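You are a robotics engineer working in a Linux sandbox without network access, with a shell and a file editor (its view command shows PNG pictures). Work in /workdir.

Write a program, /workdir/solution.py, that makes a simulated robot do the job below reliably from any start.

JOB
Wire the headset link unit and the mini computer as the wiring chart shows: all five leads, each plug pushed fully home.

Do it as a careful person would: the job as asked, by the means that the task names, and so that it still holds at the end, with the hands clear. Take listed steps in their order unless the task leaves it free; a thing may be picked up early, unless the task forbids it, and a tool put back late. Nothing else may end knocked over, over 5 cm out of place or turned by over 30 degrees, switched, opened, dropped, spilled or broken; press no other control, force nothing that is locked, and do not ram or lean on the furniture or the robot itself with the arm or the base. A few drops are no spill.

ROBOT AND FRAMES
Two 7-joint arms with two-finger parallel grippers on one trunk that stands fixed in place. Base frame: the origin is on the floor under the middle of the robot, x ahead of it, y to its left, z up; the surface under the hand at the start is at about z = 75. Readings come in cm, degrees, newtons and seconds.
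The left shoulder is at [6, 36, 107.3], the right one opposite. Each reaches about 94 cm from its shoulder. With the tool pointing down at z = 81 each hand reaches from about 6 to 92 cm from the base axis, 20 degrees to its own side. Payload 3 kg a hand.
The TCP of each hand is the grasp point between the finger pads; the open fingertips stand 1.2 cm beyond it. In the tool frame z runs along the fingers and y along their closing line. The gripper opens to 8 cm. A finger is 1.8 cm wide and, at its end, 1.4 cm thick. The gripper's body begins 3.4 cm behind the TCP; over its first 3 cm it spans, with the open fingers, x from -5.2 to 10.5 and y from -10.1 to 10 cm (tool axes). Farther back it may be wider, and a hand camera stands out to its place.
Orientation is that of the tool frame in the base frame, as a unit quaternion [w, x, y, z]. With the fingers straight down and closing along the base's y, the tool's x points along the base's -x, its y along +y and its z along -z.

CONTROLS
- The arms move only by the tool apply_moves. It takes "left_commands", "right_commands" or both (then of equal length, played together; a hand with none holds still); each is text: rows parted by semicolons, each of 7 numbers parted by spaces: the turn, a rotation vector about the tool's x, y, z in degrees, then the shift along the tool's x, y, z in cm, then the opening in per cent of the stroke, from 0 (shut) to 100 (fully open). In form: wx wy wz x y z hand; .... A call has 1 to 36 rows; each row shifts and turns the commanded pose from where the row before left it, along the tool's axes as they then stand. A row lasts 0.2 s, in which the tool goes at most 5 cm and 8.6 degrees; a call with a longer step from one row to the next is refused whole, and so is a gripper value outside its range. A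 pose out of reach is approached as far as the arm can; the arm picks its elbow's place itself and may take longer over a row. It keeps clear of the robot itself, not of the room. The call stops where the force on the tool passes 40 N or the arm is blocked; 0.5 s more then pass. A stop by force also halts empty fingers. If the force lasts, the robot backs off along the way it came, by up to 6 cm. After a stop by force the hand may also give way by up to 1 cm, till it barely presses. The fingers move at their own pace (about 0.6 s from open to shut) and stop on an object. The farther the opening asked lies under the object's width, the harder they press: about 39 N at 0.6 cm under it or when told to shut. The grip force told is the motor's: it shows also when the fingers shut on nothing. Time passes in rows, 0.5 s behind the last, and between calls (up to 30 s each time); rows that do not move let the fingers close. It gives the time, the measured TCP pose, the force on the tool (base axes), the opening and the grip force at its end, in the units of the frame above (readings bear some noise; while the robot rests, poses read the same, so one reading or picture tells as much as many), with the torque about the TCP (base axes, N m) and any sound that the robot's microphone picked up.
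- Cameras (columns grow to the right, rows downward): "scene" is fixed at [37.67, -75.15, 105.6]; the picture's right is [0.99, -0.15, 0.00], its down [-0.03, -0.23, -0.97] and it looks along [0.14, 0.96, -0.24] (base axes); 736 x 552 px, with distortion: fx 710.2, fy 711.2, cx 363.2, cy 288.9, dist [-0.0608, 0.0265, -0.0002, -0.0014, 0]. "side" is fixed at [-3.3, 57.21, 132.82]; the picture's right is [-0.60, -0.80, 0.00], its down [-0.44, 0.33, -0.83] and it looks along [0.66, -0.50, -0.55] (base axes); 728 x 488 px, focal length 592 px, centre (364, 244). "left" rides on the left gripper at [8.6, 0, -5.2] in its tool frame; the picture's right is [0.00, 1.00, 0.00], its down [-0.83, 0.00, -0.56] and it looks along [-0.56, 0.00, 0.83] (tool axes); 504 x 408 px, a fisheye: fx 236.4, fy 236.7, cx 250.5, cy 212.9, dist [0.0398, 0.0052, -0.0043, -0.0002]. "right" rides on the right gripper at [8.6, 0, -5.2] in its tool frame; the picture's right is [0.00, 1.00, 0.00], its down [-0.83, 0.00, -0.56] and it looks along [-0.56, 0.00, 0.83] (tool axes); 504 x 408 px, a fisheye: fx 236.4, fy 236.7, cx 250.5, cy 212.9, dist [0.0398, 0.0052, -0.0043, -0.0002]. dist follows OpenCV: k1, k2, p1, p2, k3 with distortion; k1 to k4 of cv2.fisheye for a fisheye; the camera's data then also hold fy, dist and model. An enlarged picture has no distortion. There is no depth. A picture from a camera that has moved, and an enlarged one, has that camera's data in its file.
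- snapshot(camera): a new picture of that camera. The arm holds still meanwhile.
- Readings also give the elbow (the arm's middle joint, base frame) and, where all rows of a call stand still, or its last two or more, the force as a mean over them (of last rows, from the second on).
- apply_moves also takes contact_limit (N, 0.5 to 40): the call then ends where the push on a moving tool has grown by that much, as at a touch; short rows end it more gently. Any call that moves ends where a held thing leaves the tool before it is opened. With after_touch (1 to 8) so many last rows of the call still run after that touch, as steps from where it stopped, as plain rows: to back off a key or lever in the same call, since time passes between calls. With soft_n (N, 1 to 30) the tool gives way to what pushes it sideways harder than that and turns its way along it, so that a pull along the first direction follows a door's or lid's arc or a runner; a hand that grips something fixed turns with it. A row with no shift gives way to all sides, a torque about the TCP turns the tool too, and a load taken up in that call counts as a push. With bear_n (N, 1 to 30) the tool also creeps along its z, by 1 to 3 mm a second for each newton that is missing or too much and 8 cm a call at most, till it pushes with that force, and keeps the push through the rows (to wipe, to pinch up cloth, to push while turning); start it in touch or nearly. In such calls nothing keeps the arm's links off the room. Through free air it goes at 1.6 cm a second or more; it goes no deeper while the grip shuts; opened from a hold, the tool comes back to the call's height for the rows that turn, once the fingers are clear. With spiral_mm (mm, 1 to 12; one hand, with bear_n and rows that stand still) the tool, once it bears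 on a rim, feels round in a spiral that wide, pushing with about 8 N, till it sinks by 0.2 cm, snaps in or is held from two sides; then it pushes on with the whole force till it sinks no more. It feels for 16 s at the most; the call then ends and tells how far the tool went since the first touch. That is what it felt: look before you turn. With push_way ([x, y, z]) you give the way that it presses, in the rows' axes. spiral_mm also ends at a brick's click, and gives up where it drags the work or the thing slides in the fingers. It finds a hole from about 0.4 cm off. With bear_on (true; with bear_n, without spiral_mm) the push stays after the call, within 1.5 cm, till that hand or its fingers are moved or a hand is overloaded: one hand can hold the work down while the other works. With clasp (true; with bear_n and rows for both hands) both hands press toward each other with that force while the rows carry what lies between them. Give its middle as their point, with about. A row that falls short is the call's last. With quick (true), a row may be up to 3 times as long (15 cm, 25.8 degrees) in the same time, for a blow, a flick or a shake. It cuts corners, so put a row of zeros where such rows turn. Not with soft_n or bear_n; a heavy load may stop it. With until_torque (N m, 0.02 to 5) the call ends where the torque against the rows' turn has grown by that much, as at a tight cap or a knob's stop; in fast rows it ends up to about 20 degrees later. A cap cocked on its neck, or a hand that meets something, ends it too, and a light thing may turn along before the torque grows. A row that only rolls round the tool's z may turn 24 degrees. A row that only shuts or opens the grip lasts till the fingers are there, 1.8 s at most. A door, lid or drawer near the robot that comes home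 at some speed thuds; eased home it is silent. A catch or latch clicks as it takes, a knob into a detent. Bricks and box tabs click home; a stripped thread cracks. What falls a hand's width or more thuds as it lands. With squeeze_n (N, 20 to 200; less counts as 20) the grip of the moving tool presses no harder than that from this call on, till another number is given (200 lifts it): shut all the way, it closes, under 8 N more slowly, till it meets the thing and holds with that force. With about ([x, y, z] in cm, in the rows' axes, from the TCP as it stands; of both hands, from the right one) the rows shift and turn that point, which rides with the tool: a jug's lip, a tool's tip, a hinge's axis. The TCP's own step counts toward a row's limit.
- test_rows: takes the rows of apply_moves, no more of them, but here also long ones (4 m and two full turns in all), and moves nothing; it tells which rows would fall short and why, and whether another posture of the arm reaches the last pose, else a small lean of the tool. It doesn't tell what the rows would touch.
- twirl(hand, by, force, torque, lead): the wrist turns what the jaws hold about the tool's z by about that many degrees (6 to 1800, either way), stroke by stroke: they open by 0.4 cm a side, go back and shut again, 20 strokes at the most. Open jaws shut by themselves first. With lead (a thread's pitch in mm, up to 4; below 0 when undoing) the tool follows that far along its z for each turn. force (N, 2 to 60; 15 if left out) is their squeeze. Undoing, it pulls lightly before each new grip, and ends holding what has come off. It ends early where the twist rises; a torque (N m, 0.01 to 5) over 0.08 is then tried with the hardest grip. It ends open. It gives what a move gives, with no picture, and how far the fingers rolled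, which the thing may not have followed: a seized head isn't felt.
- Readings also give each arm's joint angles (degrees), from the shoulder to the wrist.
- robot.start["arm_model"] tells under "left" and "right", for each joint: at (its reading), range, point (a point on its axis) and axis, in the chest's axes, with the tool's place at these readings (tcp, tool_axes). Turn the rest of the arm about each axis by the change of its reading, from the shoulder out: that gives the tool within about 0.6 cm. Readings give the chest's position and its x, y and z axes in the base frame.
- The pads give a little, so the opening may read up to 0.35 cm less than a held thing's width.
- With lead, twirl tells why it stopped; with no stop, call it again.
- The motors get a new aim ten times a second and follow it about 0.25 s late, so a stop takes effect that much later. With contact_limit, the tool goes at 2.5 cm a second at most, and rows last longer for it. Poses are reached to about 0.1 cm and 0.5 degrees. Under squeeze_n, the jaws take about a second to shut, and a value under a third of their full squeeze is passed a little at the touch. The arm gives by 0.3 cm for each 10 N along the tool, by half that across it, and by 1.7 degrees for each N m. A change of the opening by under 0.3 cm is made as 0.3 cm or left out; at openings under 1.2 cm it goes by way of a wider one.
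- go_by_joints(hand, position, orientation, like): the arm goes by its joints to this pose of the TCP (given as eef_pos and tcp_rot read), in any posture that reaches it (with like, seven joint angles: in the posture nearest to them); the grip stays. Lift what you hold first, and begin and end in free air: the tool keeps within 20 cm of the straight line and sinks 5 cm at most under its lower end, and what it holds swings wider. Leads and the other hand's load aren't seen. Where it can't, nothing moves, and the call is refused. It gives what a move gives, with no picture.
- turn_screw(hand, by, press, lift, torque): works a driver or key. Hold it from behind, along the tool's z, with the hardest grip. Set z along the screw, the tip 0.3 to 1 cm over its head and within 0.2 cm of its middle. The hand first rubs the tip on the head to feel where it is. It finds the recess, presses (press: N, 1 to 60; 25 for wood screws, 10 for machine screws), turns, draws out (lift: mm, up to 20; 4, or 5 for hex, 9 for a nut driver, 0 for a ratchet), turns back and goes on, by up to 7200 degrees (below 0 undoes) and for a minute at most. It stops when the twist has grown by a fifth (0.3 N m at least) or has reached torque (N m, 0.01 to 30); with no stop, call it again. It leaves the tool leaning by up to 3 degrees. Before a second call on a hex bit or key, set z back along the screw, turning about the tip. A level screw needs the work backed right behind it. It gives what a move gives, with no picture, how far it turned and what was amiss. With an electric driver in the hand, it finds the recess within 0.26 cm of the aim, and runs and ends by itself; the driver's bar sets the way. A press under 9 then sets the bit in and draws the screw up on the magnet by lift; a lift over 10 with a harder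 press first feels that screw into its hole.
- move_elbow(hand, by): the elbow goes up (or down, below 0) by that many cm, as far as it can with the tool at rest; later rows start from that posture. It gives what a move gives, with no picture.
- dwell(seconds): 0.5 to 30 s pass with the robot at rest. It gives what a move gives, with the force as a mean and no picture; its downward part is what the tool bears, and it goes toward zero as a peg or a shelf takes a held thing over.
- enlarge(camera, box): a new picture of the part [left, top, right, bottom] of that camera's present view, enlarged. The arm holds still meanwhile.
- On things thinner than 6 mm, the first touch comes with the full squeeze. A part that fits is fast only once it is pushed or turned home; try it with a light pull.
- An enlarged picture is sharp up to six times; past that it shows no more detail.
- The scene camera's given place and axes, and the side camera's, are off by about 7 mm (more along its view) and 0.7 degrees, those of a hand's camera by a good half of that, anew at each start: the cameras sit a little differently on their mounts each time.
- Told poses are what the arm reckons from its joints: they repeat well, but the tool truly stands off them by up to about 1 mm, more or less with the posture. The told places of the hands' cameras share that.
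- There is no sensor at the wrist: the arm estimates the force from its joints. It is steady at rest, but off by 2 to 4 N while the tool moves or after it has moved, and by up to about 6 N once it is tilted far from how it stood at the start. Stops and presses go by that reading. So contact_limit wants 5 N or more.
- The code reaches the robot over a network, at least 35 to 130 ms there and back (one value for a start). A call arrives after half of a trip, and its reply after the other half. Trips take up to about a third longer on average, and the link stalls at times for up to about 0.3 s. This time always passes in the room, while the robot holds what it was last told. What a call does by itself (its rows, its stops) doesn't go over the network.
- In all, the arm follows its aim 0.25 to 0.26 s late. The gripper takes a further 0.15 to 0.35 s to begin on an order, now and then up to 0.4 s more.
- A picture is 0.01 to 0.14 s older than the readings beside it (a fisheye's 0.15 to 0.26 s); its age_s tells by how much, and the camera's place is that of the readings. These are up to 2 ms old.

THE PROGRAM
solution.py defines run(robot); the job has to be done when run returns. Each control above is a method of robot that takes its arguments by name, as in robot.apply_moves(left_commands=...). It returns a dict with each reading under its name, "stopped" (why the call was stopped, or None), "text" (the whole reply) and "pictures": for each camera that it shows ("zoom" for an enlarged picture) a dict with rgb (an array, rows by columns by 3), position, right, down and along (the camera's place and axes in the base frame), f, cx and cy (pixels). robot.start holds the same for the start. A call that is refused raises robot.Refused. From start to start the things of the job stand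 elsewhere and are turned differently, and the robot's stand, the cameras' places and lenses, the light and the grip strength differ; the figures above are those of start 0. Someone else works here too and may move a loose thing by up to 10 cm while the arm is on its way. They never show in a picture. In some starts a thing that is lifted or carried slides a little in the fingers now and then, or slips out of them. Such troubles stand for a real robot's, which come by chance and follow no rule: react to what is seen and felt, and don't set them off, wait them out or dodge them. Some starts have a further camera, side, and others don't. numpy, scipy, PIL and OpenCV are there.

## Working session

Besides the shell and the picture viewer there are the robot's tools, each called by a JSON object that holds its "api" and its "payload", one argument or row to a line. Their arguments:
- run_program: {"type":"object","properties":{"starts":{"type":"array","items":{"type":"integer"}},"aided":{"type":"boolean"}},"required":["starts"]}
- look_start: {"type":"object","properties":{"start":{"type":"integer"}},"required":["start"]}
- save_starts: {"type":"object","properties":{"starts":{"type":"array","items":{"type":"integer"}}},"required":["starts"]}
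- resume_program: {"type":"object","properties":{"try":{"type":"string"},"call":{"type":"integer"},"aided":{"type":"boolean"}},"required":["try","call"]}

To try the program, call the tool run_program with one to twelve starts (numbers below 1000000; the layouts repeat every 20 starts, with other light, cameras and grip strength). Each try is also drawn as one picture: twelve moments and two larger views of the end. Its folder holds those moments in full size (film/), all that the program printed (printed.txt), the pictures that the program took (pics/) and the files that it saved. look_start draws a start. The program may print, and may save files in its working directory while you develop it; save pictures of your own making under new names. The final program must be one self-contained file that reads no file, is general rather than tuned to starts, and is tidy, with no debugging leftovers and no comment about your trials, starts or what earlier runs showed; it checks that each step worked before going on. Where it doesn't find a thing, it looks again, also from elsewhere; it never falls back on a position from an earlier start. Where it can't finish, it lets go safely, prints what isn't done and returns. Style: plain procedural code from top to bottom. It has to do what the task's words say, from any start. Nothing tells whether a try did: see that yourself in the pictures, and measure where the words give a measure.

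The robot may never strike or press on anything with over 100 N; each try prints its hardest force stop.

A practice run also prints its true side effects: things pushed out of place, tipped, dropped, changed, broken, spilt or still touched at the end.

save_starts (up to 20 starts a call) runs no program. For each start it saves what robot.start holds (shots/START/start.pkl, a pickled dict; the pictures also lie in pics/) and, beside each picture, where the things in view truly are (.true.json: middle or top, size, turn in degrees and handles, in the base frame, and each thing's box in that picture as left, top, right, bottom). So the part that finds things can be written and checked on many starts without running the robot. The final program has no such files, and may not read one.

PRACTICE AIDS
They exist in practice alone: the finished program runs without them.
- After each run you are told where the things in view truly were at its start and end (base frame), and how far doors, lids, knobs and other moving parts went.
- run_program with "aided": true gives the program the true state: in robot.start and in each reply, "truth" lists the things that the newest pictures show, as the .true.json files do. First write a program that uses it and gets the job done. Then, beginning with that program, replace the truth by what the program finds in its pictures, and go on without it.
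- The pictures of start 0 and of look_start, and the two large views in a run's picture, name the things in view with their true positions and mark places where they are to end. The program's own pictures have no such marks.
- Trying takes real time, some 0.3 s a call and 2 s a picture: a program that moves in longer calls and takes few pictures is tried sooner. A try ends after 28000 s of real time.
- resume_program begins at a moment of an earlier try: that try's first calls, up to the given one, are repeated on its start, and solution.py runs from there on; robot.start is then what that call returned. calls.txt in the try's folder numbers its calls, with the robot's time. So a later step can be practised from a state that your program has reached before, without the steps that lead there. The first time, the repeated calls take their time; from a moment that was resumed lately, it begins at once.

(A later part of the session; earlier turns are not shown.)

View /workdir/runs/016_start7/film.png

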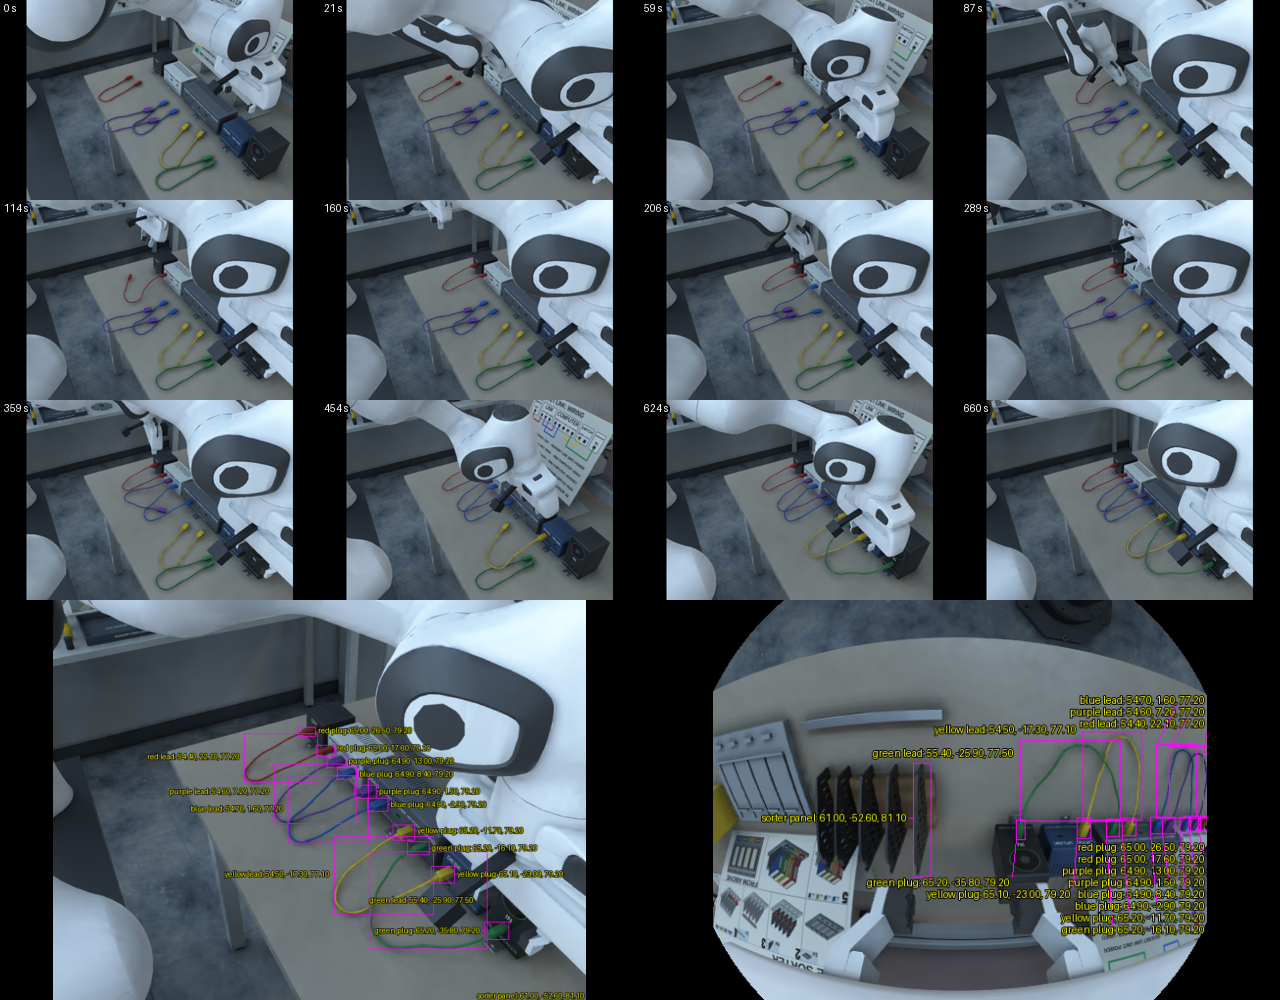

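```bash
cd /workdir && cat mk.sh && ls && wc -l src/*.py && cat src/00_head.py src/10_motion.py src/20_camera.py
```

```text
#!/bin/bash
# mk.sh [dev tail]
cd /workdir; cat src/[0-9]*.py > core.py; if [ -n "$1" ]; then cat core.py $1 > solution.py; else cp core.py solution.py; fi; python3 -m py_compile solution.py
__pycache__
arm.py
base.py
body.py
brief.sh
cal1.pkl
cal1.py
cal2.py
cal3.py
col.py
core.py
data.py
dev1.py
dev2.py
dev3.py
lg.sh
lib.py
mk.sh
mont.py
odd.sh
pics
runs
shots
showfit.py
sol_016.py
solution.py
src
src_014
src_016
start0
sv.py
t_a.py
t_cal.py
t_d.py
t_e.py
t_e2.py
t_e3.py
t_first.py
t_h.py
t_h2.py
t_hv.py
t_l.py
t_o.py
t_pad.py
t_row.py
t_s.py
t_t.py
t_v.py
t_y.py
v
   72 src/00_head.py
  152 src/10_motion.py
   67 src/20_camera.py
  154 src/30_row.py
  245 src/40_leads.py
  179 src/50_grasp.py
  347 src/60_work.py
 1216 total
"""Wire the headset link unit and the mini computer as the wiring chart shows.

Lengths are in cm, angles in degrees, forces in newtons. Once the row of devices is found, all work is done in the
row's frame: x = 0 on the device fronts (the leads lie at x < 0), y along the row to the left, z = 0 on the table.
A pose is [x, y, z, yaw, tilt, roll]; with a positive tilt the fingers point forward and down.
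"""
import itertools

import cv2
import numpy as np
from scipy.ndimage import gaussian_filter1d
from scipy.optimize import least_squares
from scipy.spatial.transform import Rotation

# The devices from left to right: right edge, left edge, height, colour.
DEVICES = {
    "supply": (26.8, 35.2, 7.5, (45, 48, 55)),
    "link": (10.3, 24.7, 7.5, (150, 165, 175)),
    "computer": (-13.9, 8.3, 8.0, (62, 72, 86)),
    "switch": (-25.8, -15.8, 7.5, (35, 58, 100)),
    "speaker": (-34.9, -27.7, 13.0, (38, 40, 44)),
}
DEVICE_DEPTH = 8.0
TABLE_COLOUR = (105, 112, 114)
TABLE_HEIGHT = 75.0

# The sockets from left to right: place along the row, width and height of the opening (no height: round).
SOCKETS = {
    "supply OUT": (31.0, 0.65, None),
    "link POWER": (22.1, 0.65, None),
    "link VIDEO": (17.5, 1.52, 0.56),
    "link DATA": (12.9, 1.32, 0.56),
    "computer VIDEO": (6.0, 1.52, 0.56),
    "computer HEADSET": (1.6, 1.32, 0.56),
    "computer PRINTER": (-2.8, 1.32, 0.56),
    "computer NETWORK": (-7.2, 1.29, 0.89),
    "computer SOUND": (-11.6, 0.44, None),
    "switch DESK": (-18.5, 1.29, 0.89),
    "switch UPLINK": (-23.1, 1.29, 0.89),
    "speaker IN": (-31.3, 0.44, None),
}
SOCKET_HEIGHT = 4.2

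# The wiring chart: each lead's left and right socket.
WIRING = {
    "red": ("supply OUT", "link POWER"),
    "purple": ("link VIDEO", "computer VIDEO"),
    "blue": ("link DATA", "computer HEADSET"),
    "yellow": ("computer NETWORK", "switch DESK"),
    "green": ("computer SOUND", "speaker IN"),
}

# The leads: hue and saturation, the plugs' length, width and height, and the length of their pins.
COLOURS = {"red": (-2, 0.31), "purple": (-101, 0.2), "blue": (-138, 0.34), "yellow": (51, 0.25), "green": (143, 0.2)}
BODIES = {"red": (3.0, 1.3, 1.3), "purple": (3.0, 2.1, 1.2), "blue": (3.0, 1.8, 1.1), "yellow": (3.0, 1.6, 1.4),
          "green": (3.0, 1.2, 1.2)}
PINS = {"red": 1.0, "purple": 0.9, "blue": 0.9, "yellow": 1.3, "green": 1.4}
MARKS = {lead: number + 1 for number, lead in enumerate(COLOURS)}
CABLE_LENGTH, CABLE_WIDTH = 36.0, 0.37
ROUNDING = 0.22

# The robot. POSTURE holds the joint angles of an arm whose elbow is swung inward.
FINGERS_DOWN = np.diag([-1.0, 1.0, -1.0])
CAMERA_PLACE = np.array([8.6, 0.0, -5.2])
SIDES = {"left": 1.0, "right": -1.0}
SHOULDERS = {"left": np.array([6.0, 36.0]), "right": np.array([6.0, -36.0])}
POSTURE = [-60, -42, 72, 136, 40, 68, -12]

AHEAD, LEFT, UP = np.eye(3)
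CELL = 0.02
VOXEL = 0.2


# ---------------------------------------------------------------- moving

def turn(yaw, pitch=0.0, roll=0.0):
    """Axes of a thing whose x is swung left by yaw and raised by pitch."""
    return Rotation.from_euler("ZYX", [yaw, -pitch, roll], degrees=True).as_matrix()


def angles_of(axes):
    yaw, pitch, roll = Rotation.from_matrix(axes).as_euler("ZYX", degrees=True)
    return np.array([yaw, -pitch, roll])


def tool_axes(pose):
    return turn(*pose[3:]) @ FINGERS_DOWN


def shifted(pose, x=0.0, y=0.0, z=0.0):
    return np.asarray(pose, float) + [x, y, z, 0, 0, 0]


def backed_off(pose, distance):
    """The pose drawn back along the fingers."""
    return shifted(pose, *(-distance * tool_axes(pose)[:, 2]))


def read_pose(job, hand):
    origin, axes = job["frame"][hand]
    w, x, y, z = job["reply"][hand + "_tcp_rot"]
    tool = axes.T @ Rotation.from_quat([x, y, z, w]).as_matrix()
    return np.r_[axes.T @ (job["reply"][hand + "_eef_pos"] - origin), angles_of(tool @ FINGERS_DOWN)]


def read_force(job, hand):
    return job["frame"][hand][1].T @ job["reply"][hand + "_wrist_force"]


def set_frame(job, hand, origin, yaw):
    """From now on this hand reckons in the given frame."""
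    old_origin, old_axes = job["frame"][hand]
    aim, axes = job["aim"][hand], turn(yaw)
    job["aim"][hand] = np.r_[axes.T @ (old_origin + old_axes @ aim[:3] - origin),
                             angles_of(axes.T @ old_axes @ turn(*aim[3:]))]
    job["frame"][hand] = (np.array(origin, float), axes)


def rows_through(job, hand, poses):
    """The commands that lead the hand through the poses, a row for each."""
    rows = []
    for before, pose in zip([job["aim"][hand]] + poses, poses):
        axes = tool_axes(before)
        spin = Rotation.from_matrix(axes.T @ tool_axes(pose)).as_rotvec(degrees=True)
        numbers = [*spin, *(axes.T @ (pose[:3] - before[:3])), job["opening"][hand] / 8.0 * 100]
        rows.append(" ".join("%.4f" % number for number in numbers))
    return {hand + "_commands": "; ".join(rows)}


def in_reach(job, hand, poses):
    return "every row is in reach" in job["robot"].test_rows(**rows_through(job, hand, poses))["text"]


def send_rows(job, hand, poses, **options):
    """One call of rows. False if it was stopped or fell short; the hand's aim is then where it stands."""
    reply = job["reply"] = job["robot"].apply_moves(**rows_through(job, hand, poses), **options)
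    job["snapped"] = job["snapped"] or "snap" in reply["text"]
    arrived = not reply["stopped"] and "out of reach" not in reply["text"]
    job["aim"][hand] = poses[-1] if arrived else read_pose(job, hand)
    return arrived


def move(job, hand, *waypoints, step=4.5, rest=0, **options):
    """Go through the waypoints on straight lines and stand for `rest` rows. False if the move was stopped."""
    poses, before = [], job["aim"][hand]
    for waypoint in waypoints:
        change = np.asarray(waypoint, float) - before
        count = int(np.ceil(max(np.linalg.norm(change[:3]) / step, np.abs(change[3:]).sum() / 8.0, 1)))
        poses += [before + change * (k + 1) / count for k in range(count)]
        before = poses[-1]
    poses += [before] * rest
    return all(send_rows(job, hand, poses[k:k + 36], **options) for k in range(0, len(poses), 36))


def set_opening(job, hand, opening):
    job["opening"][hand] = opening
    move(job, hand, job["aim"][hand])
    return job["reply"][hand + "_grip_width"]


def viewing_pose(camera_place, yaw, tilt):
    """The pose that brings the hand's camera to a place."""
    pose = np.array([0, 0, 0, yaw, tilt, 0], float)
    return shifted(pose, *(camera_place - tool_axes(pose) @ CAMERA_PLACE))


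def rise(job, hand):
    """Lift the empty hand beyond any cable's reach, close to the devices, where a loop that it has caught is slack.

    If a cable holds the fingers all the same, sink again and twist out of it.
    """
    start = job["aim"][hand]
    if start[2] < 7.5:
        clear = backed_off(start, (8 - start[2]) / np.cos(np.radians(start[4])))
        move(job, hand, backed_off(start, 0.5), clear, step=2)
    job["opening"][hand] = max(job["opening"][hand], 4.5)
    for twist in (35, -35, 70, -70, 0):
        pose = job["aim"][hand]
        if pose[2] > 19:
            return
        slack = np.r_[-9, pose[1], max(pose[2], 12), pose[3:]]
        move(job, hand, slack, shifted(slack, z=22 - slack[2]), step=0.5, contact_limit=10)
        if not job["reply"]["stopped"]:
            return
        job["opening"][hand] = 8.0
        slack = shifted(job["aim"][hand], z=np.clip(12 - job["aim"][hand][2], -5, 0))
        move(job, hand, slack, [*slack[:3], twist, 0, 0], step=1.0)


def set_posture(job, hand):
    """High over the table, swing the elbow inward: that keeps the wrist bent and far from its joints' ends."""
    pose = np.array([-20, SIDES[hand] * 22, 32, 0, 0, 0.0])
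    rise(job, hand)
    move(job, hand, shifted(job["aim"][hand], z=max(pose[2] - job["aim"][hand][2], 0)))
    origin, axes = job["frame"][hand]
    x, y, z, w = Rotation.from_matrix(axes @ tool_axes(pose)).as_quat()
    try:
        job["reply"] = job["robot"].go_by_joints(hand=hand, position=list(origin + axes @ pose[:3]),
                                                 orientation=[w, x, y, z], like=POSTURE)
        job["aim"][hand] = pose
    except job["robot"].Refused:
        move(job, hand, pose)


def posture_is_good(job, hand):
    tool, elbow = (np.array(job["reply"][hand + name][:2]) - SHOULDERS[hand] for name in ("_eef_pos", "_elbow"))
    swing = SIDES[hand] * (tool[1] * elbow[0] - tool[0] * elbow[1]) / np.linalg.norm(tool)
    angles = job["reply"][hand + "_joint angles"]
    return (swing > 12 or angles[3] < 100) and abs(angles[4]) < 125 and angles[5] > 10


def travel(job, hand, pose):
    """Bring the empty hand through free air to a pose, and let it come to rest there."""
    if not move(job, hand, pose, rest=3):
        set_posture(job, hand)
        move(job, hand, pose, rest=3)


def park(job, hand):
    aside = np.array([-18, SIDES[hand] * 42, 30, 0, 0, 0.0])
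    if np.abs(job["aim"][hand] - aside).max() > 1:
        rise(job, hand)
        travel(job, hand, aside)


# ---------------------------------------------------------------- pictures

def make_view(picture, frame, mount):
    """A picture with its camera put into a frame and corrected by the error of the camera's mount."""
    origin, frame_axes = frame
    axes = np.array([picture["right"], picture["down"], picture["along"]], float).T
    place = np.asarray(picture["position"], float) + axes @ mount[:3]
    axes = axes @ Rotation.from_rotvec(mount[3:], degrees=True).as_matrix()
    return {"picture": picture, "rgb": picture["rgb"], "place": frame_axes.T @ (place - origin),
            "axes": frame_axes.T @ axes, "centre": np.array([picture["cx"], picture["cy"]], float),
            "focal": np.array([picture["f"], picture.get("fy", picture["f"])], float),
            "fisheye": picture["dist"] if picture.get("model") == "fisheye" else None}


def project(view, points):
    local = (np.asarray(points, float) - view["place"]) @ view["axes"]
    if view["fisheye"] is None:
        return view["centre"] + view["focal"] * local[..., :2] / np.maximum(local[..., 2:], 1e-3)
    radius = np.linalg.norm(local[..., :2], axis=-1, keepdims=True) + 1e-9
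    angle = np.arctan2(radius, local[..., 2:])
    bent = angle * (1 + sum(k * angle ** (2 * n + 2) for n, k in enumerate(view["fisheye"])))
    return view["centre"] + view["focal"] * local[..., :2] / radius * bent


def sight_lines(view, pixels):
    """Directions of an enlarged picture's pixels."""
    flat = (pixels - view["centre"]) / view["focal"]
    lines = np.concatenate([flat, np.ones_like(flat[..., :1])], -1) @ view["axes"].T
    return lines / np.linalg.norm(lines, axis=-1, keepdims=True)


def sample(image, pixels, outside=0.0):
    """The image's values at a grid (rows by columns by 2) of pixel places."""
    return cv2.remap(image, np.ascontiguousarray(pixels, np.float32), None, cv2.INTER_LINEAR,
                     borderMode=cv2.BORDER_CONSTANT, borderValue=(outside,) * 4)


def plane_grid(corner, across, down, width, height, cell):
    a, b = np.meshgrid(np.arange(round(width / cell)) * cell, np.arange(round(height / cell)) * cell)
    return np.asarray(corner, float) + a[..., None] * across + b[..., None] * down


def snapshot(job, hand):
    picture = job["robot"].snapshot(camera=hand)["pictures"][hand]
    return make_view(picture, job["frame"][hand], job["mount"][hand])


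def look(job, hand, points):
    """An enlarged picture, from the resting hand's camera, of the part of its view that holds the points."""
    lens = job["robot"].start["pictures"][hand]
    pose = read_pose(job, hand)
    tool = tool_axes(pose)
    view = make_view(lens, job["frame"][hand], job["mount"][hand])
    view["place"], view["axes"] = pose[:3] + tool @ CAMERA_PLACE, tool @ job["camera axes"][hand]
    pixels = project(view, points)
    size = np.array(lens["rgb"].shape[1::-1])
    half = np.clip(np.ptp(pixels, axis=0).max() / 2, 42, size.min() / 2)
    middle = np.clip((pixels.min(0) + pixels.max(0)) / 2, half, size - half)
    box = [int(round(edge)) for edge in (*(middle - half), *(middle + half))]
    picture = job["robot"].enlarge(camera=hand, box=box)["pictures"]["zoom"]
    return make_view(picture, job["frame"][hand], job["mount"][hand])


def around(point, radius):
    return np.asarray(point, float) + radius * np.vstack([np.eye(3), -np.eye(3)])
```

```bash
cd /workdir && cat src/30_row.py src/40_leads.py
```

```text
# ---------------------------------------------------------------- the row of devices

def row_pattern():
    """Points on the devices and on the table round them, with their colours."""
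    points, colours = [], []
    for right, left, height, colour in DEVICES.values():
        for y in np.arange(right + 0.6, left - 0.5, 1.2):
            points += [(x, y, height) for x in (0.6, 3.0, 5.0, DEVICE_DEPTH - 1.0)]
            points += [(0, y, z) for z in (0.6, 2.8, height - 0.6)]
            points += [(x, y, 0) for x in (-0.7, -1.5, -3.0, -5.0)]
            colours += [colour] * 7 + [TABLE_COLOUR] * 4
    return np.array(points, float), np.array(colours, float)


def find_row(views):
    """Rough place (x, y in the base frame) of the row's origin in wide views, and how well the row fits there."""
    points, colours = row_pattern()
    wanted = np.log(colours)
    wanted = wanted - 0.5 * wanted.mean(1, keepdims=True)
    best, score = np.array([65.0, 0.0]), -1.0
    for reach, pitch in ((25.0, 1.25), (1.5, 0.25)):
        offsets = np.arange(-reach, reach + 0.01, pitch)
        places = np.array([(best[0] + dx, best[1] + dy, TABLE_HEIGHT) for dx in offsets for dy in offsets])
        scores = np.zeros(len(places))
        for view in views:
            seen = sample(view["rgb"], project(view, places[:, None] + points)).astype(float)
            weight = (seen.sum(2, keepdims=True) > 25) + 1e-6
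            seen = np.log(seen + 5)
            seen = seen - 0.5 * seen.mean(2, keepdims=True)
            a, b = (c - (c * weight).sum(1, keepdims=True) / weight.sum(1, keepdims=True) for c in (seen, wanted))
            ab, aa, bb = ((product * weight).sum((1, 2)) for product in (a * b, a * a, b * b))
            scores += ab / np.sqrt(aa * bb + 1e-9) * np.sqrt(weight.mean((1, 2))) / len(views)
        best, score = places[scores.argmax(), :2], scores.max()
    return best, score


def socket_place(name):
    return np.array([0.0, SOCKETS[name][0], SOCKET_HEIGHT])


def template_grid(half_width, half_height):
    counts = int(half_width / CELL), int(half_height / CELL)
    return np.meshgrid(*(np.arange(-count, count + 1) * CELL for count in counts))


def match_template(view, template, middle, across, down, reach):
    """How well a flat template matches at each shift of up to `reach` from `middle`; None if that is out of view."""
    height, width = np.array(template.shape) * CELL + 2 * reach
    corner = middle - across * (width - CELL) / 2 - down * (height - CELL) / 2
    pixels = project(view, plane_grid(corner, across, down, width, height, CELL))
    if pixels.min() < 0 or (pixels > np.array(view["rgb"].shape[1::-1]) - 1).any():
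        return None
    template = cv2.GaussianBlur(template.astype(np.float32), (0, 0), 0.04 / CELL)
    return cv2.matchTemplate(sample(view["rgb"].astype(np.float32).mean(2), pixels), template, cv2.TM_CCOEFF_NORMED)


def best_shift(match, least):
    """The shift (across, down) of a match's peak; None if the peak is weak or on the border."""
    r, c = np.unravel_index(match.argmax(), match.shape)
    if match[r, c] < least or min(r, c) == 0 or max(r, c) == len(match) - 1:
        return None
    cuts = match[r, c - 1:c + 2], match[r - 1:r + 2, c]
    fine = [(before - after) / (2 * (before - 2 * peak + after) - 1e-9) for before, peak, after in cuts]
    return (np.array([c, r]) + fine - (len(match) - 1) / 2) * CELL


def match_socket(view, name, middle, reach):
    """Match a socket as it looks from straight ahead: a black opening in a light rim on its device's front."""
    _, width, height = SOCKETS[name]
    a, b = template_grid(width / 2 + 0.3, (height or width) / 2 + 0.3)
    outside = np.hypot(a, b) - width / 2 if height is None else np.maximum(abs(a) - width / 2, abs(b) - height / 2)
    front = (np.mean(DEVICES[name.split()[0]][3]) - 25) / 95
    template = np.clip(outside / CELL + 0.5, 0, 1) + (front - 1) * np.clip((outside - 0.09) / CELL + 0.5, 0, 1)
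    return match_template(view, template, middle, LEFT, UP, reach)


def find_socket(view, name, middle, reach):
    """Where on the devices' front a socket is seen, or None."""
    match = match_socket(view, name, middle, reach)
    shift = None if match is None else best_shift(match, 0.72)
    return None if shift is None else middle + [0, *shift]


def sight_sockets(view, reach):
    """Sightings (picture, frame, true place, pixel) of the sockets. They first vote on a common shift."""
    matches = [match_socket(view, name, socket_place(name), reach) for name in SOCKETS]
    near = np.ones((int(0.25 / CELL),) * 2)
    votes = [cv2.dilate(np.maximum(match, 0) ** 3, near) + 0.1 * match for match in matches if match is not None]
    shift = best_shift(sum(votes), 0.5) if votes else None
    if shift is None:
        return []
    seen = {name: find_socket(view, name, socket_place(name) + [0, *shift], 0.26) for name in SOCKETS}
    return [(view["picture"], None, socket_place(name), project(view, place))
            for name, place in seen.items() if place is not None]


def sight_pads(job, hand):
    """Sightings of the two fingertips, at the corner where the black pad meets the white finger."""
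    pose = read_pose(job, hand)
    tool = tool_axes(pose)
    view = look(job, hand, around(pose[:3], job["opening"][hand] / 2 + 2.4))
    a, b = template_grid(0.6, 0.5)
    template = np.where((a > 0.45) | (b > 0), 0.45, a > 0)
    sightings = []
    for outward in (tool[:, 1], -tool[:, 1]):
        corner = pose[:3] + tool @ [0.9, 0, 0.95] + outward * (job["reply"][hand + "_grip_width"] / 2 + 0.96)
        match = match_template(view, template, corner, outward, tool[:, 2], 0.7)
        shift = None if match is None else best_shift(match, 0.8)
        if shift is not None:
            pixel = project(view, corner + shift[0] * outward + shift[1] * tool[:, 2])
            sightings.append((view["picture"], job["frame"][hand], corner, pixel))
    return sightings


def fit_row(job, hand, sightings):
    """Fit the row's frame and the camera's mount to the sightings. Gives the typical miss in cm."""
    def misses(values):
        out = []
        for picture, frame, place, pixel in sightings:
            view = make_view(picture, frame or (values[:3], turn(values[3])), values[4:])
            out += list((project(view, place) - pixel) / view["focal"] * np.linalg.norm(place - view["place"]) / 0.015)
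        return np.r_[out, values[4:7] / [0.25, 0.25, 0.6], values[7:] / 0.3, values[3] / 2.0]

    origin, axes = job["frame"][hand]
    fit = least_squares(misses, np.r_[origin, angles_of(axes)[0], job["mount"][hand]], loss="soft_l1")
    set_frame(job, hand, fit.x[:3], fit.x[3])
    job["mount"][hand] = fit.x[4:]
    return np.median(np.abs(fit.fun[:-7])) * 0.015


def calibrate(job, hand):
    """Look at this hand's half of the sockets from several sides and at its fingers. That fixes row and camera."""
    side = SIDES[hand]
    stations = [(25, 0, 22), (14, 25, 22), (17, 0, 38), (19, -25, 22), (6, 0, 22), (12, 0, 0),
                (20, 10, 35), (10, -10, 35), (26, 0, 35), (18, 15, 8), (22, -15, 8), (8, 15, 12)]
    sockets, pads, good_views = [], [], 0
    job["opening"][hand] = 5.0
    for y, yaw, tilt in stations:
        target = np.array([0, side * y, SOCKET_HEIGHT])
        station = viewing_pose(target - 21 * turn(side * yaw, tilt - 66)[:, 0], side * yaw, tilt)
        if not in_reach(job, hand, [station]):
            continue
        travel(job, hand, station)
        found = sight_sockets(look(job, hand, around(target, 11)), 0.5 if len(sockets) > 5 else 1.5)
        sockets += found
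        good_views += len(found) >= 2
        if good_views >= 5 and len(pads) < 2:
            travel(job, hand, [-14, side * y, 20, 0, -20, 0])
            pads = sight_pads(job, hand)
        if sockets and fit_row(job, hand, sockets + pads) < 0.03 and len(pads) == 2:
            return True
    return False


# ---------------------------------------------------------------- seeing the leads

def table_colour(views):
    """The table's colour in this camera: the grey against which the leads' hues are told."""
    points = plane_grid([-28, -36, 0], AHEAD, LEFT, 24, 72, 1.0)
    seen = np.concatenate([sample(view["rgb"], project(view, points)).reshape(-1, 3) for view in views])
    return np.median(seen[seen.sum(1) > 0], axis=0)


def mark_leads(view, grey, blur=0.8, dark=0.15):
    """Add to a view the mark of the lead that each pixel shows (0 for none) and its tint in each lead's colour.

    Where a pixel is darker than `dark`, its colour counts for less.
    """
    red, green, blue = np.moveaxis(cv2.GaussianBlur(view["rgb"].astype(np.float32), (0, 0), blur) / grey, 2, 0)
    chroma = (red - (green + blue) / 2 + 0.866j * (green - blue)) / (red + green + blue + dark)
    hues, saturations = np.array(list(COLOURS.values())).T
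    relative = chroma[..., None] * np.exp(-1j * np.radians(hues)) / saturations
    likeness = relative.real - abs(relative.imag)
    view["marks"] = np.where(likeness.max(2) > 0.48, likeness.argmax(2) + 1, 0).astype(np.uint8)
    view["tints"] = (relative.real * (red + green + blue + dark)[..., None] / 2).astype(np.float32)
    view["shade"] = np.log(red + green + blue + 0.15).astype(np.float32)
    return view


def marks_at(view, points):
    """The marks that the points show in a view, -1 outside of it."""
    columns, rows = np.round(project(view, points)).astype(int).T
    height, width = view["marks"].shape
    inside = (rows >= 0) & (rows < height) & (columns >= 0) & (columns < width)
    return np.where(inside, view["marks"][rows.clip(0, height - 1), columns.clip(0, width - 1)].astype(int), -1)


def carve(views, low, high):
    """The points of a box that show a lead in every view that holds them, and their marks."""
    points = np.stack(np.meshgrid(*(np.arange(a, b, VOXEL) for a, b in zip(low, high))), -1).reshape(-1, 3)
    for view in views:
        points = points[marks_at(view, points) != 0]
    seen = np.array([marks_at(view, points) for view in views])
    votes = np.array([(seen == mark).sum(0) for mark in MARKS.values()])
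    sure = votes.max(0) >= 2
    return points[sure], votes.argmax(0)[sure] + 1


def outline_distance(view, lead, pose, pixels):
    """How far, in cm at the plug, the pixels lie outside the outline of a plug's body."""
    core = CORNERS * (np.array(BODIES[lead]) / 2 - ROUNDING)
    corners = project(view, pose[:3] + core @ turn(*pose[3:]).T) @ [1, 1j]
    edges = np.array([corners[a] - corners[a ^ bit] for a in range(8) for bit in (1, 2, 4)])
    normals = np.r_[1j * edges / (abs(edges) + 1e-9), np.exp(2j * np.pi * np.arange(16) / 16)].conj()
    beyond = ((pixels @ [1, 1j])[:, None] * normals).real - (corners[:, None] * normals).real.max(0)
    return beyond.max(1) * ((pose[:3] - view["place"]) @ view["axes"][:, 2]) / view["focal"][0] - ROUNDING


def lead_outline(view, lead, gap=2, least_width=1):
    """The pixels on a lead's edge, with its gaps filled and narrow parts left out, unless another lead is there."""
    own = (view["marks"] == MARKS[lead]).astype(np.uint8)
    others = cv2.dilate(((view["marks"] > 0) & (own == 0)).astype(np.uint8), np.ones((5, 5)))
    own = cv2.morphologyEx(own, cv2.MORPH_CLOSE, np.ones((int(gap) // 2 * 2 + 1,) * 2))
    own = cv2.morphologyEx(own, cv2.MORPH_OPEN, np.ones((1, int(least_width) // 2 * 2 + 1)))
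    edge = cv2.morphologyEx(own, cv2.MORPH_GRADIENT, cv2.getStructuringElement(cv2.MORPH_CROSS, (3, 3)))
    return np.argwhere((edge > 0) & (others == 0))[:, ::-1].astype(float)


def fit_plug(views, lead, guess, spread, outlines=None):
    """The pose near the guess at which a plug's body fits the views, and the share of its outline that is seen."""
    outlines = outlines or [lead_outline(view, lead) for view in views]

    def misses(pose, chosen, scale):
        distances = np.concatenate([outline_distance(view, lead, pose, edge) for view, edge in zip(views, chosen)])
        softened = np.sign(distances) * np.sqrt(np.log1p((distances / scale) ** 2))
        return np.r_[softened * np.sqrt(60 * len(views) / (len(distances) + 1)), (pose - guess) / spread]

    pose = np.array(guess, float)
    for reach, scale in ((0.6, 0.2), (0.3, 0.08), (0.15, 0.04), (0.08, None)):
        chosen = [edge[abs(outline_distance(view, lead, pose, edge)) < reach] for view, edge in zip(views, outlines)]
        if scale:
            chosen = [edge[::len(edge) // 200 + 1] for edge in chosen]
            pose = least_squares(misses, pose, args=(chosen, scale), x_scale=[1, 1, 1, 30, 30, 30], ftol=1e-4).x
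    bearings = [np.angle((edge - project(view, pose[:3])) @ [1, 1j], deg=True) for view, edge in zip(views, chosen)]
    return pose, np.mean([len(set(bearing // 15)) / 24 for bearing in bearings])


def top_edge(view, lead, pose):
    """Pixels on the outermost sharp fall of a plug's colour over its top, and how far that lies above the pose's."""
    axes, (length, width, height) = turn(*pose[3:]), BODIES[lead]
    corner = pose[:3] + axes @ [length / 2 - ROUNDING, 0.3 - width / 2, height / 2 - 1.0]
    strip = project(view, plane_grid(corner, axes[:, 1], axes[:, 2], width - 0.6, 2.2, 0.01))
    colour, shade = (gaussian_filter1d(sample(np.ascontiguousarray(image), strip).mean(1), 1.5)
                     for image in (view["tints"][..., MARKS[lead] - 1], view["shade"]))
    within, beyond = colour[:-10], colour[10:]
    joined = np.cumsum((within < 0.03) & (np.arange(len(within)) > 60)) == 0
    falls = np.flatnonzero(joined & (within - beyond > 0.12) & (within > max(np.median(colour[-60:]) + 0.18, 0.22)))
    last = falls[-1] + 2 if len(falls) else 100
    steps = -np.gradient(colour) + 0.5 * abs(np.gradient(shade))
    first = max(last - 6, 0)
    edge = first + steps[first:last + 7].argmax()
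    return strip[edge], edge * 0.01 - 1.0


def fit_held_plug(view, lead, guess):
    """The pose of a plug seen from behind, by the lower part of its back and by its top; None if it is gone."""
    pose, (length, width, height) = guess, BODIES[lead]
    scale = view["focal"][0] / (np.linalg.norm(guess[:3] - view["place"]) - length / 2)
    pixels = lead_outline(view, lead, 0.2 * scale, 0.9 * scale)
    for _ in range(2):
        lower = pixels[pixels[:, 1] < project(view, pose[:3] + turn(*pose[3:]) @ [-length / 2, 0, 0.25])[1]]
        pose, _ = fit_plug([view], lead, pose, [0.12, 0.1, 0.4, 0.5, 0.2, 1], [lower])
    edge, raised = top_edge(view, lead, pose)
    if raised < 0 or np.median(outline_distance(view, lead, pose, edge)) > 0.08:
        pose = pose + [0, 0, raised / 2, 0, np.degrees(raised / (length - 2 * ROUNDING)), 0]
    pose, support = fit_plug([view], lead, pose, [0.05, 0.1, 0.4, 0.5, 5, 1], [np.vstack([lower, edge, edge])])
    back = pose[:3] + (CORNERS * [0, width / 2 - 0.3, height / 2 - 0.25] - AHEAD * length / 2) @ turn(*pose[3:]).T
    return pose if support > 0.4 and np.mean(marks_at(view, back) == MARKS[lead]) > 0.45 else None


def plug_kernel(lead, yaw):
    """Seen from above: a filled body with room round it and a cable behind it."""
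    x, y = np.meshgrid(*[np.arange(-16, 17) * VOXEL] * 2, indexing="ij")
    along, across, _ = np.moveaxis(np.dstack([x, y, 0 * x]) @ turn(yaw), 2, 0)
    outside = np.maximum(abs(along) - BODIES[lead][0] / 2, abs(across) - BODIES[lead][1] / 2)
    cable = (along < -1.6) & (along > -3.0) & (abs(across) < 0.25)
    room = (outside > 0.15) & (outside < 0.7) & ((along > 0) | (abs(across) > 0.5))
    return sum(weight * part / part.sum() for weight, part in ((1.0, outside < -0.1), (0.2, cable), (-0.5, room)))


def views_of(views, place):
    return [view for view in views if (marks_at(view, around(place, 1.5)) >= 0).all()]


def find_sitting_plug(views, lead, socket, points):
    """The pose of the lead's plug if it sits in the socket, else None."""
    guess = np.r_[socket_place(socket) - AHEAD * (BODIES[lead][0] / 2 + 0.1), 0, 0, 0]
    if (np.linalg.norm(points - guess[:3], axis=1) < 0.6).sum() < 50 or len(views_of(views, guess[:3])) < 2:
        return None
    pose, support = fit_plug(views_of(views, guess[:3]), lead, guess, [0.5, 0.03, 0.02, 0.5, 0.2, 0.5])
    return pose if support > 0.4 else None


def find_loose_plugs(views, lead, points, count):
    """The poses of up to `count` plugs, given the points of their lead."""
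    plugs = []
    for _ in range(4):
        if len(plugs) == count or len(points) < 100:
            break
        low = points.min(0)[:2] - 1
        cells = np.round((points[:, :2] - low) / VOXEL).astype(int)
        footprint = np.zeros(cells.max(0) + 6, np.float32)
        footprint[tuple(cells.T)] = 1
        yaws = np.arange(-180, 180, 10)
        scores = np.array([cv2.filter2D(footprint, -1, plug_kernel(lead, yaw), borderType=cv2.BORDER_CONSTANT)
                           for yaw in yaws])
        k, *cell = np.unravel_index(scores.argmax(), scores.shape)
        if scores.max() < 0.55:
            break
        place = low + np.array(cell) * VOXEL
        height = max(np.median(points[np.linalg.norm(points[:, :2] - place, axis=1) < 0.8, 2]) - 0.4, 0.6)
        holding = views_of(views, [*place, height]) or views
        flat, on_edge = (fit_plug(holding, lead, np.array([*place, height, yaws[k], 0, roll]), [1, 1, 1, 20, 15, 15])
                         for roll in (0, 90))
        pose, support = on_edge if on_edge[1] > flat[1] + 0.08 else flat
        if support > 0.55 and len(holding) > 1:
            plugs.append(pose)
        points = points[~is_plug(holding, lead, pose, points) & (np.linalg.norm(points[:, :2] - place, axis=1) > 0.8)]
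    return plugs


def is_plug(views, lead, pose, points):
    """Which points lie within the plug's outline in every view that holds them."""
    inside = np.linalg.norm(points - pose[:3], axis=1) < 8
    for view in views:
        near = points[inside]
        inside[inside] = (outline_distance(view, lead, pose, project(view, near)) < 0.18) | (marks_at(view, near) < 0)
    return inside


def read_scene(views, low, high):
    """The plugs in sockets, the loose plugs and the cables' points in a box."""
    points, marks = carve(views, low, high)
    blue_switch = (marks == MARKS["blue"]) & (points[:, 0] > -4) & (points[:, 1] < DEVICES["switch"][1] + 2)
    points, marks = points[~blue_switch], marks[~blue_switch]
    scene = {"sitting": {}, "loose": {}, "plugs": []}
    for lead, mark in MARKS.items():
        sitting = {socket: find_sitting_plug(views, lead, socket, points[marks == mark]) for socket in WIRING[lead]}
        sitting = {socket: pose for socket, pose in sitting.items() if pose is not None}
        free = marks == mark
        for pose in sitting.values():
            free &= ~is_plug(views, lead, pose, points) & (np.linalg.norm(points - pose[:3] - AHEAD, axis=1) > 1.8)
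        scene["sitting"][lead] = sitting
        scene["loose"][lead] = find_loose_plugs(views, lead, points[free], 2 - len(sitting))
        scene["plugs"] += [(lead, pose) for pose in (*sitting.values(), *scene["loose"][lead])]
    cable = points[:, 0] < -0.6
    for lead, pose in scene["plugs"]:
        cable &= ~(is_plug(views, lead, pose, points) & (marks == MARKS[lead]))
    return {**scene, "cables": points[cable], "marks": marks[cable]}


def plugs_of(scene, lead):
    return [pose for name, pose in scene["plugs"] if name == lead]


def survey(job, hand, right, left, back=0.0):
    """Look down from three places on the table between two y."""
    middle, views = (right + left) / 2, []
    if not posture_is_good(job, hand):
        set_posture(job, hand)
    for x, aside in ((-22, 8), (-13, 0), (-22, -8)):
        camera_place = np.array([x - back, middle + aside * SIDES[hand], 27])
        travel(job, hand, viewing_pose(camera_place, 0, np.degrees(np.arctan2(-x, 22)) - 48))
        views.append(look(job, hand, [[a - back, b, z] for a, z in ((-32, 0), (0, 5)) for b in (right, left)]))
    if hand not in job["grey"]:
        job["grey"][hand] = table_colour(views)
    views = [mark_leads(view, job["grey"][hand]) for view in views]
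    scene = read_scene(views, [-34 - back, right, 0.1], [-0.1, left, 7])
    job["last seen"].update({lead: plugs_of(scene, lead) for lead in WIRING if len(plugs_of(scene, lead)) == 2})
    return scene


def survey_lead(job, hand, lead):
    """Survey the place where a lead was last seen, and farther round if a plug is not there."""
    ys = [pose[1] for pose in job["last seen"].get(lead, [])] or [socket_place(name)[1] for name in WIRING[lead]]
    best = None
    for right, left, back in ((-9, 9, 0), (-18, 18, 0), (-15, 15, 9), (0, 32, 0), (-32, 0, 0)):
        limits = np.clip([min(ys) + right, max(ys) + left], SIDES[hand] * 12 - 40, SIDES[hand] * 12 + 40)
        scene = survey(job, hand, *limits, back)
        if best is None or len(plugs_of(scene, lead)) > len(plugs_of(best, lead)):
            best = scene
        if len(plugs_of(best, lead)) == 2:
            break
    return best


def inspect_plug(job, hand, lead, socket):
    """Look closely from above at a plug in its socket. Gives the gap before its body and its yaw, or None."""
    length = BODIES[lead][0]
    guess = np.r_[socket_place(socket) - AHEAD * (length / 2 + 0.1), 0, 0, 0]
    travel(job, hand, viewing_pose(np.array([-7, guess[1], 25]), 0, 0))
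    view = mark_leads(look(job, hand, around(guess[:3], 3.0)), job["grey"][hand], blur=1.5, dark=0.08)
    scale = view["focal"][0] / np.linalg.norm(guess[:3] - view["place"])
    pixels = lead_outline(view, lead, 0.2 * scale, 0.9 * scale)
    pixels = pixels[pixels[:, 1] < project(view, guess[:3] + AHEAD * (length / 2 - 0.3))[1]]
    pose, support = fit_plug([view], lead, guess, [1.0, 0.3, 0.01, 10, 0.2, 0.2], [pixels])
    return (-pose[0] - length / 2, pose[3]) if support > 0.35 else None
```

```bash
cd /workdir && cat src/50_grasp.py
```

```text
# ---------------------------------------------------------------- choosing a grasp

def box_points(low, high, spacing):
    """Points on the surface of a box."""
    lines = [np.linspace(a, b, int((b - a) / step) + 2) for a, b, step in zip(low, high, spacing)]
    grid = np.stack(np.meshgrid(*lines, indexing="ij"), -1)
    surface = np.ones(grid.shape[:3], bool)
    surface[1:-1, 1:-1, 1:-1] = False
    return grid[surface]


def fixture_points():
    """The devices, their brackets, and the right border of the work area, past which other things stand."""
    parts = [box_points([-26, -44.5, 0], [8, -43.5, 11.5], (1, 1, 0.5))]
    for right, left, height, _ in DEVICES.values():
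        middle = (right + left) / 2
        parts += [box_points([0, right, 0], [DEVICE_DEPTH, left, height], (1.2, 0.7, 0.3)),
                  box_points([-2.1, middle - 1.1, 0], [0, middle + 1.1, 0.7], (0.5, 0.5, 1))]
    return np.vstack(parts)


def plug_points(lead, pose):
    """A plug with its sleeve and its pin."""
    half = np.array(BODIES[lead]) / 2
    pin = [half[0] + PINS[lead], SOCKETS[WIRING[lead][0]][1] / 2, 0.3]
    parts = ((-half, half), ([-half[0] - 1, -0.35, -0.35], [0, 0.35, 0.35]), ([0, -pin[1], -pin[2]], pin))
    return pose[:3] + np.vstack([box_points(low, high, (0.4,) * 3) for low, high in parts]) @ turn(*pose[3:]).T


def within(points, place, radius):
    return points[np.linalg.norm(points[:, :2] - place[:2], axis=1) < radius]


def obstacles(plugs, place, radius=14, but=None):
    """The hard things round a place, except for one plug."""
    parts = [plug_points(lead, pose) for lead, pose in plugs if pose is not but]
    return within(np.vstack([fixture_points()] + parts), place, radius)


def room(pose, opening, points):
    """The distances from the points to the fingertips (with the gap between them) and to the rest of the hand.

    Each part counts with all that lies behind it along the fingers, so the way there is covered too.
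    """
    if not len(points):
        return 9.0, 9.0
    x, y, z = ((points - pose[:3]) @ tool_axes(pose)).T
    side = opening / 2
    parts = ((-0.9, 0.9, side + 1.4, 1.2), (-1.05, 1.05, side + 1.95, -0.6), (-1.05, 1.05, side + 2.45, -1.5),
             (-2.0, 2.0, 10.1, -3.3), (-5.2, 0.0, 1.7, -4.5), (0.0, 10.5, 1.5, -4.7))
    distances = [np.maximum.reduce([x0 - x, x - x1, abs(y) - half, z - end]).min() for x0, x1, half, end in parts]
    return distances[0], min(distances[1:])


def grip_pose(point, yaw, tilt):
    """The pose that takes a point between the pads, as deep as the table allows."""
    pose = np.array([*point, yaw, tilt, 0])
    lowest = 0.15 + 1.2 * np.cos(np.radians(tilt)) + 0.9 * abs(np.sin(np.radians(tilt)))
    return backed_off(pose, max((lowest - point[2]) / np.cos(np.radians(tilt)), 0.4))


def lying_pose(lead, pose):
    """A plug can slope no more than its height over the table allows; one that is not raised lies flat."""
    length, _, height = BODIES[lead]
    raised = max(pose[2] - height / 2 - 0.08, 0)
    if raised < 0.15:
        return np.array([*pose[:2], height / 2, pose[3], 0, 0])
    steepest = np.degrees(np.arctan2(raised, length / 2))
    return np.array([*pose[:4], np.clip(pose[4], -steepest, steepest), pose[5]])


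def leads_at(scene, lead, plug, margin, level):
    """The other leads whose cables pass a plug or the start of its cable within a margin, higher than a level."""
    along, across, above = ((scene["cables"] - plug[:3]) @ turn(*plug[3:5])).T
    near = (along > -1.2 - 4 * margin) & (along < 2.3 + margin) & (abs(across) < BODIES[lead][1] / 2 + margin)
    heights = {other: above[near & (scene["marks"] == MARKS[other])] for other in WIRING if other != lead}
    return [other for other, seen in heights.items() if len(seen) > 3 and np.median(seen) > level]


def plan_grasps(scene, lead, seen, socket):
    """The ways to take a plug so that it can be pushed into the socket, the best first."""
    plug = lying_pose(lead, seen)
    axes, (length, width, _) = turn(*plug[3:]), BODIES[lead]
    hard, at_socket = obstacles(scene["plugs"], plug, but=seen), obstacles([], socket_place(socket))
    along, across, _ = ((scene["cables"] - plug[:3]) @ axes).T
    own = (along > -4.5) & (along < 2) & (abs(across) < np.where(along < -1.8, 0.8, width / 2 + 0.3))
    cables = within(scene["cables"][~own | (scene["marks"] != MARKS[lead])], plug, 12)
    covered, best = bool(leads_at(scene, lead, plug, 0.2, 0)), {}
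    for tilt, behind in itertools.product((18, 12, 6, 0, 24, 29), (2.0, 1.6, 2.4)):
        point = plug[:3] + axes[:, 0] * (length / 2 - behind)
        upright = grip_pose(point, plug[3], np.clip(tilt + plug[4], -15, 30))
        pushing = np.r_[socket_place(socket) + (upright[:3] - plug[:3]) @ axes, 0, upright[4] - plug[4], 0]
        pushing[0] -= length / 2
        if min(room(pushing, width + 0.7, at_socket)) < 0.25 or not -10 < pushing[4] < 36:
            continue
        clearances = ((1.6, 0), (1.0, 0), (0.5, 0), (1.2, 0.35), (1.2, -0.35))
        for skew, (spare, aside) in itertools.product((0, 13, -13, 26, -26), clearances):
            pose = grip_pose(point + axes[:, 1] * aside, plug[3] + skew, upright[4])
            opening = width / np.cos(np.radians(skew)) + 2 * np.tan(np.radians(abs(skew))) + spare
            free, (tips, rest) = min(room(pose, opening, hard)), room(pose, opening, cables)
            cost = 0.012 * abs(tilt - 18) + 0.02 * abs(skew) + 0.3 * abs(behind - 2 + abs(skew) / 50)
            cost += 0.3 * (1.6 - spare + 2 * abs(aside))
            score = min(free, 0.6) + 2 * min(tips, 0.3) + 0.15 * np.clip(rest, -1.5, 0) - (tips <= 0) - cost
            if free > 0.15 and score > best.get((tilt, skew), {"score": -99})["score"]:
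                best[tilt, skew] = {"pose": pose, "opening": opening, "score": score, "plug": plug, "point": point,
                                    "pushing": pushing, "clean": tips > 0 and not covered}
    return sorted(best.values(), key=lambda grasp: -grasp["score"])


def plan_pinches(scene, lead, plug, hard):
    """Follow the cable from a plug on and give the best way to take it at each place that has room for the fingers."""
    own, way = scene["cables"][scene["marks"] == MARKS[lead]], -turn(*plug[3:])[:, 0]
    point, pinches = plug[:3] + 2.5 * way, []
    for behind in np.arange(3.5, 15):
        near = own[np.linalg.norm((own - point - way) * [1, 1, 0.5], axis=1) < 0.8]
        if len(near) < 4:
            point = point + way
            continue
        way = (near.mean(0) - point) / np.linalg.norm(near.mean(0) - point)
        point, heading = near.mean(0), np.degrees(np.arctan2(-way[1], -way[0]))
        across = (scene["cables"] - point) @ turn(heading)[:, 1]
        cables = within(scene["cables"][(scene["marks"] != MARKS[lead]) | (abs(across) > 0.7)], point, 12)
        here = []
        for skew, opening in itertools.product((0, 25, -25, 50, -50), (2.0, 1.3)):
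            pose = np.array([*point[:2], max(point[2] + 0.3, 1.3), (heading + skew + 90) % 180 - 90, 0, 0])
            opening += 1.8 * np.tan(np.radians(abs(skew)))
            free, (tips, _) = min(room(pose, opening, hard)), room(pose, opening, cables)
            score = min(free, 0.6) + 2 * min(tips, 0.3) - 0.06 * behind - 0.015 * abs(skew) + 0.1 * opening
            if free > 0.15 and tips > 0:
                here.append({"pose": pose, "opening": opening, "score": score, "behind": behind})
        pinches += sorted(here, key=lambda pinch: -pinch["score"])[:1]
    return pinches


def carried_along(plug, start, end):
    """Where a plug gets to on the table when the hand that holds its cable goes from one pose to another."""
    swing = end[3] - start[3]
    return np.r_[(end[:3] + turn(swing) @ (plug[:3] - start[:3]))[:2], plug[2], plug[3] + swing, 0, 0]


def clearance(lead, plug, points):
    """Seen from above, the distance from a plug and its pin to the nearest of the points."""
    along, across, _ = ((points - plug[:3]) @ turn(plug[3])).T
    return np.maximum(abs(along - 0.5) - 2.0, abs(across) - BODIES[lead][1] / 2).min(initial=9.0)


def plan_drags(scene, lead, plug):
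    """The ways to shift a plug by its cable into free room and turn it toward the devices, the best first."""
    hard = obstacles(scene["plugs"], plug, radius=26, but=plug)
    foreign = within(scene["cables"][scene["marks"] != MARKS[lead]], plug, 22)
    all_round, low_cables, low_things = np.vstack([foreign, hard]), foreign[foreign[:, 2] < 1.6], hard[hard[:, 2] < 1.6]
    anchors = [pose[:3] - AHEAD * BODIES[lead][0] / 2 for pose in scene["sitting"][lead].values()]
    drags = []
    for pinch in plan_pinches(scene, lead, plug, hard):
        start, slack = shifted(pinch["pose"], z=0.3), CABLE_LENGTH - 0.5 - pinch["behind"]
        for bearing, distance, swing in itertools.product(range(0, 360, 30), (3, 5.5, 8), (0, 20, -20, 45, -45)):
            goal = start + np.r_[distance * turn(plug[3] + bearing)[:, 0], swing, 0, 0]
            moved = carried_along(plug, start, goal)
            if abs(goal[3]) > 90 or not -25 < moved[0] < -5 or goal[0] < -29 or abs(moved[1]) > 40:
                continue
            if any(np.linalg.norm(goal[:3] - anchor) > slack for anchor in anchors):
                continue
            forward, sideways, _ = (moved[:3] - plug[:3]) @ turn(plug[3] + swing / 2)
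            bending = 0.05 * max(pinch["behind"] - 4.5, 0) * (abs(sideways) + 0.5 * max(forward, 0))
            askew = 0.02 * max(abs((moved[3] + 180) % 360 - 180) - 25, 0)
            score = pinch["score"] - bending - askew - 0.04 * distance - 0.004 * abs(swing)
            drags.append({**pinch, "start": start, "goal": goal,
                          "score": score + 1.2 * min(clearance(lead, moved, all_round), 2.6)})
    checked = []
    for drag in sorted(drags, key=lambda drag: -drag["score"])[:400]:
        way = np.linspace(drag["start"], drag["goal"], 7)[1:]
        if min(min(*room(pose, 1.0, hard), room(pose, 1.0, foreign)[0]) for pose in way) > 0.1:
            passed = [carried_along(plug, drag["start"], pose) for pose in way]
            rubs = sum(weight * (clearance(lead, pose, points) < min(clearance(lead, plug, points) + 0.1, 0))
                       for pose in passed for weight, points in ((0.4, low_cables), (0.6, low_things)))
            checked.append({**drag, "score": drag["score"] - rubs})
    return sorted(checked, key=lambda drag: -drag["score"])
```

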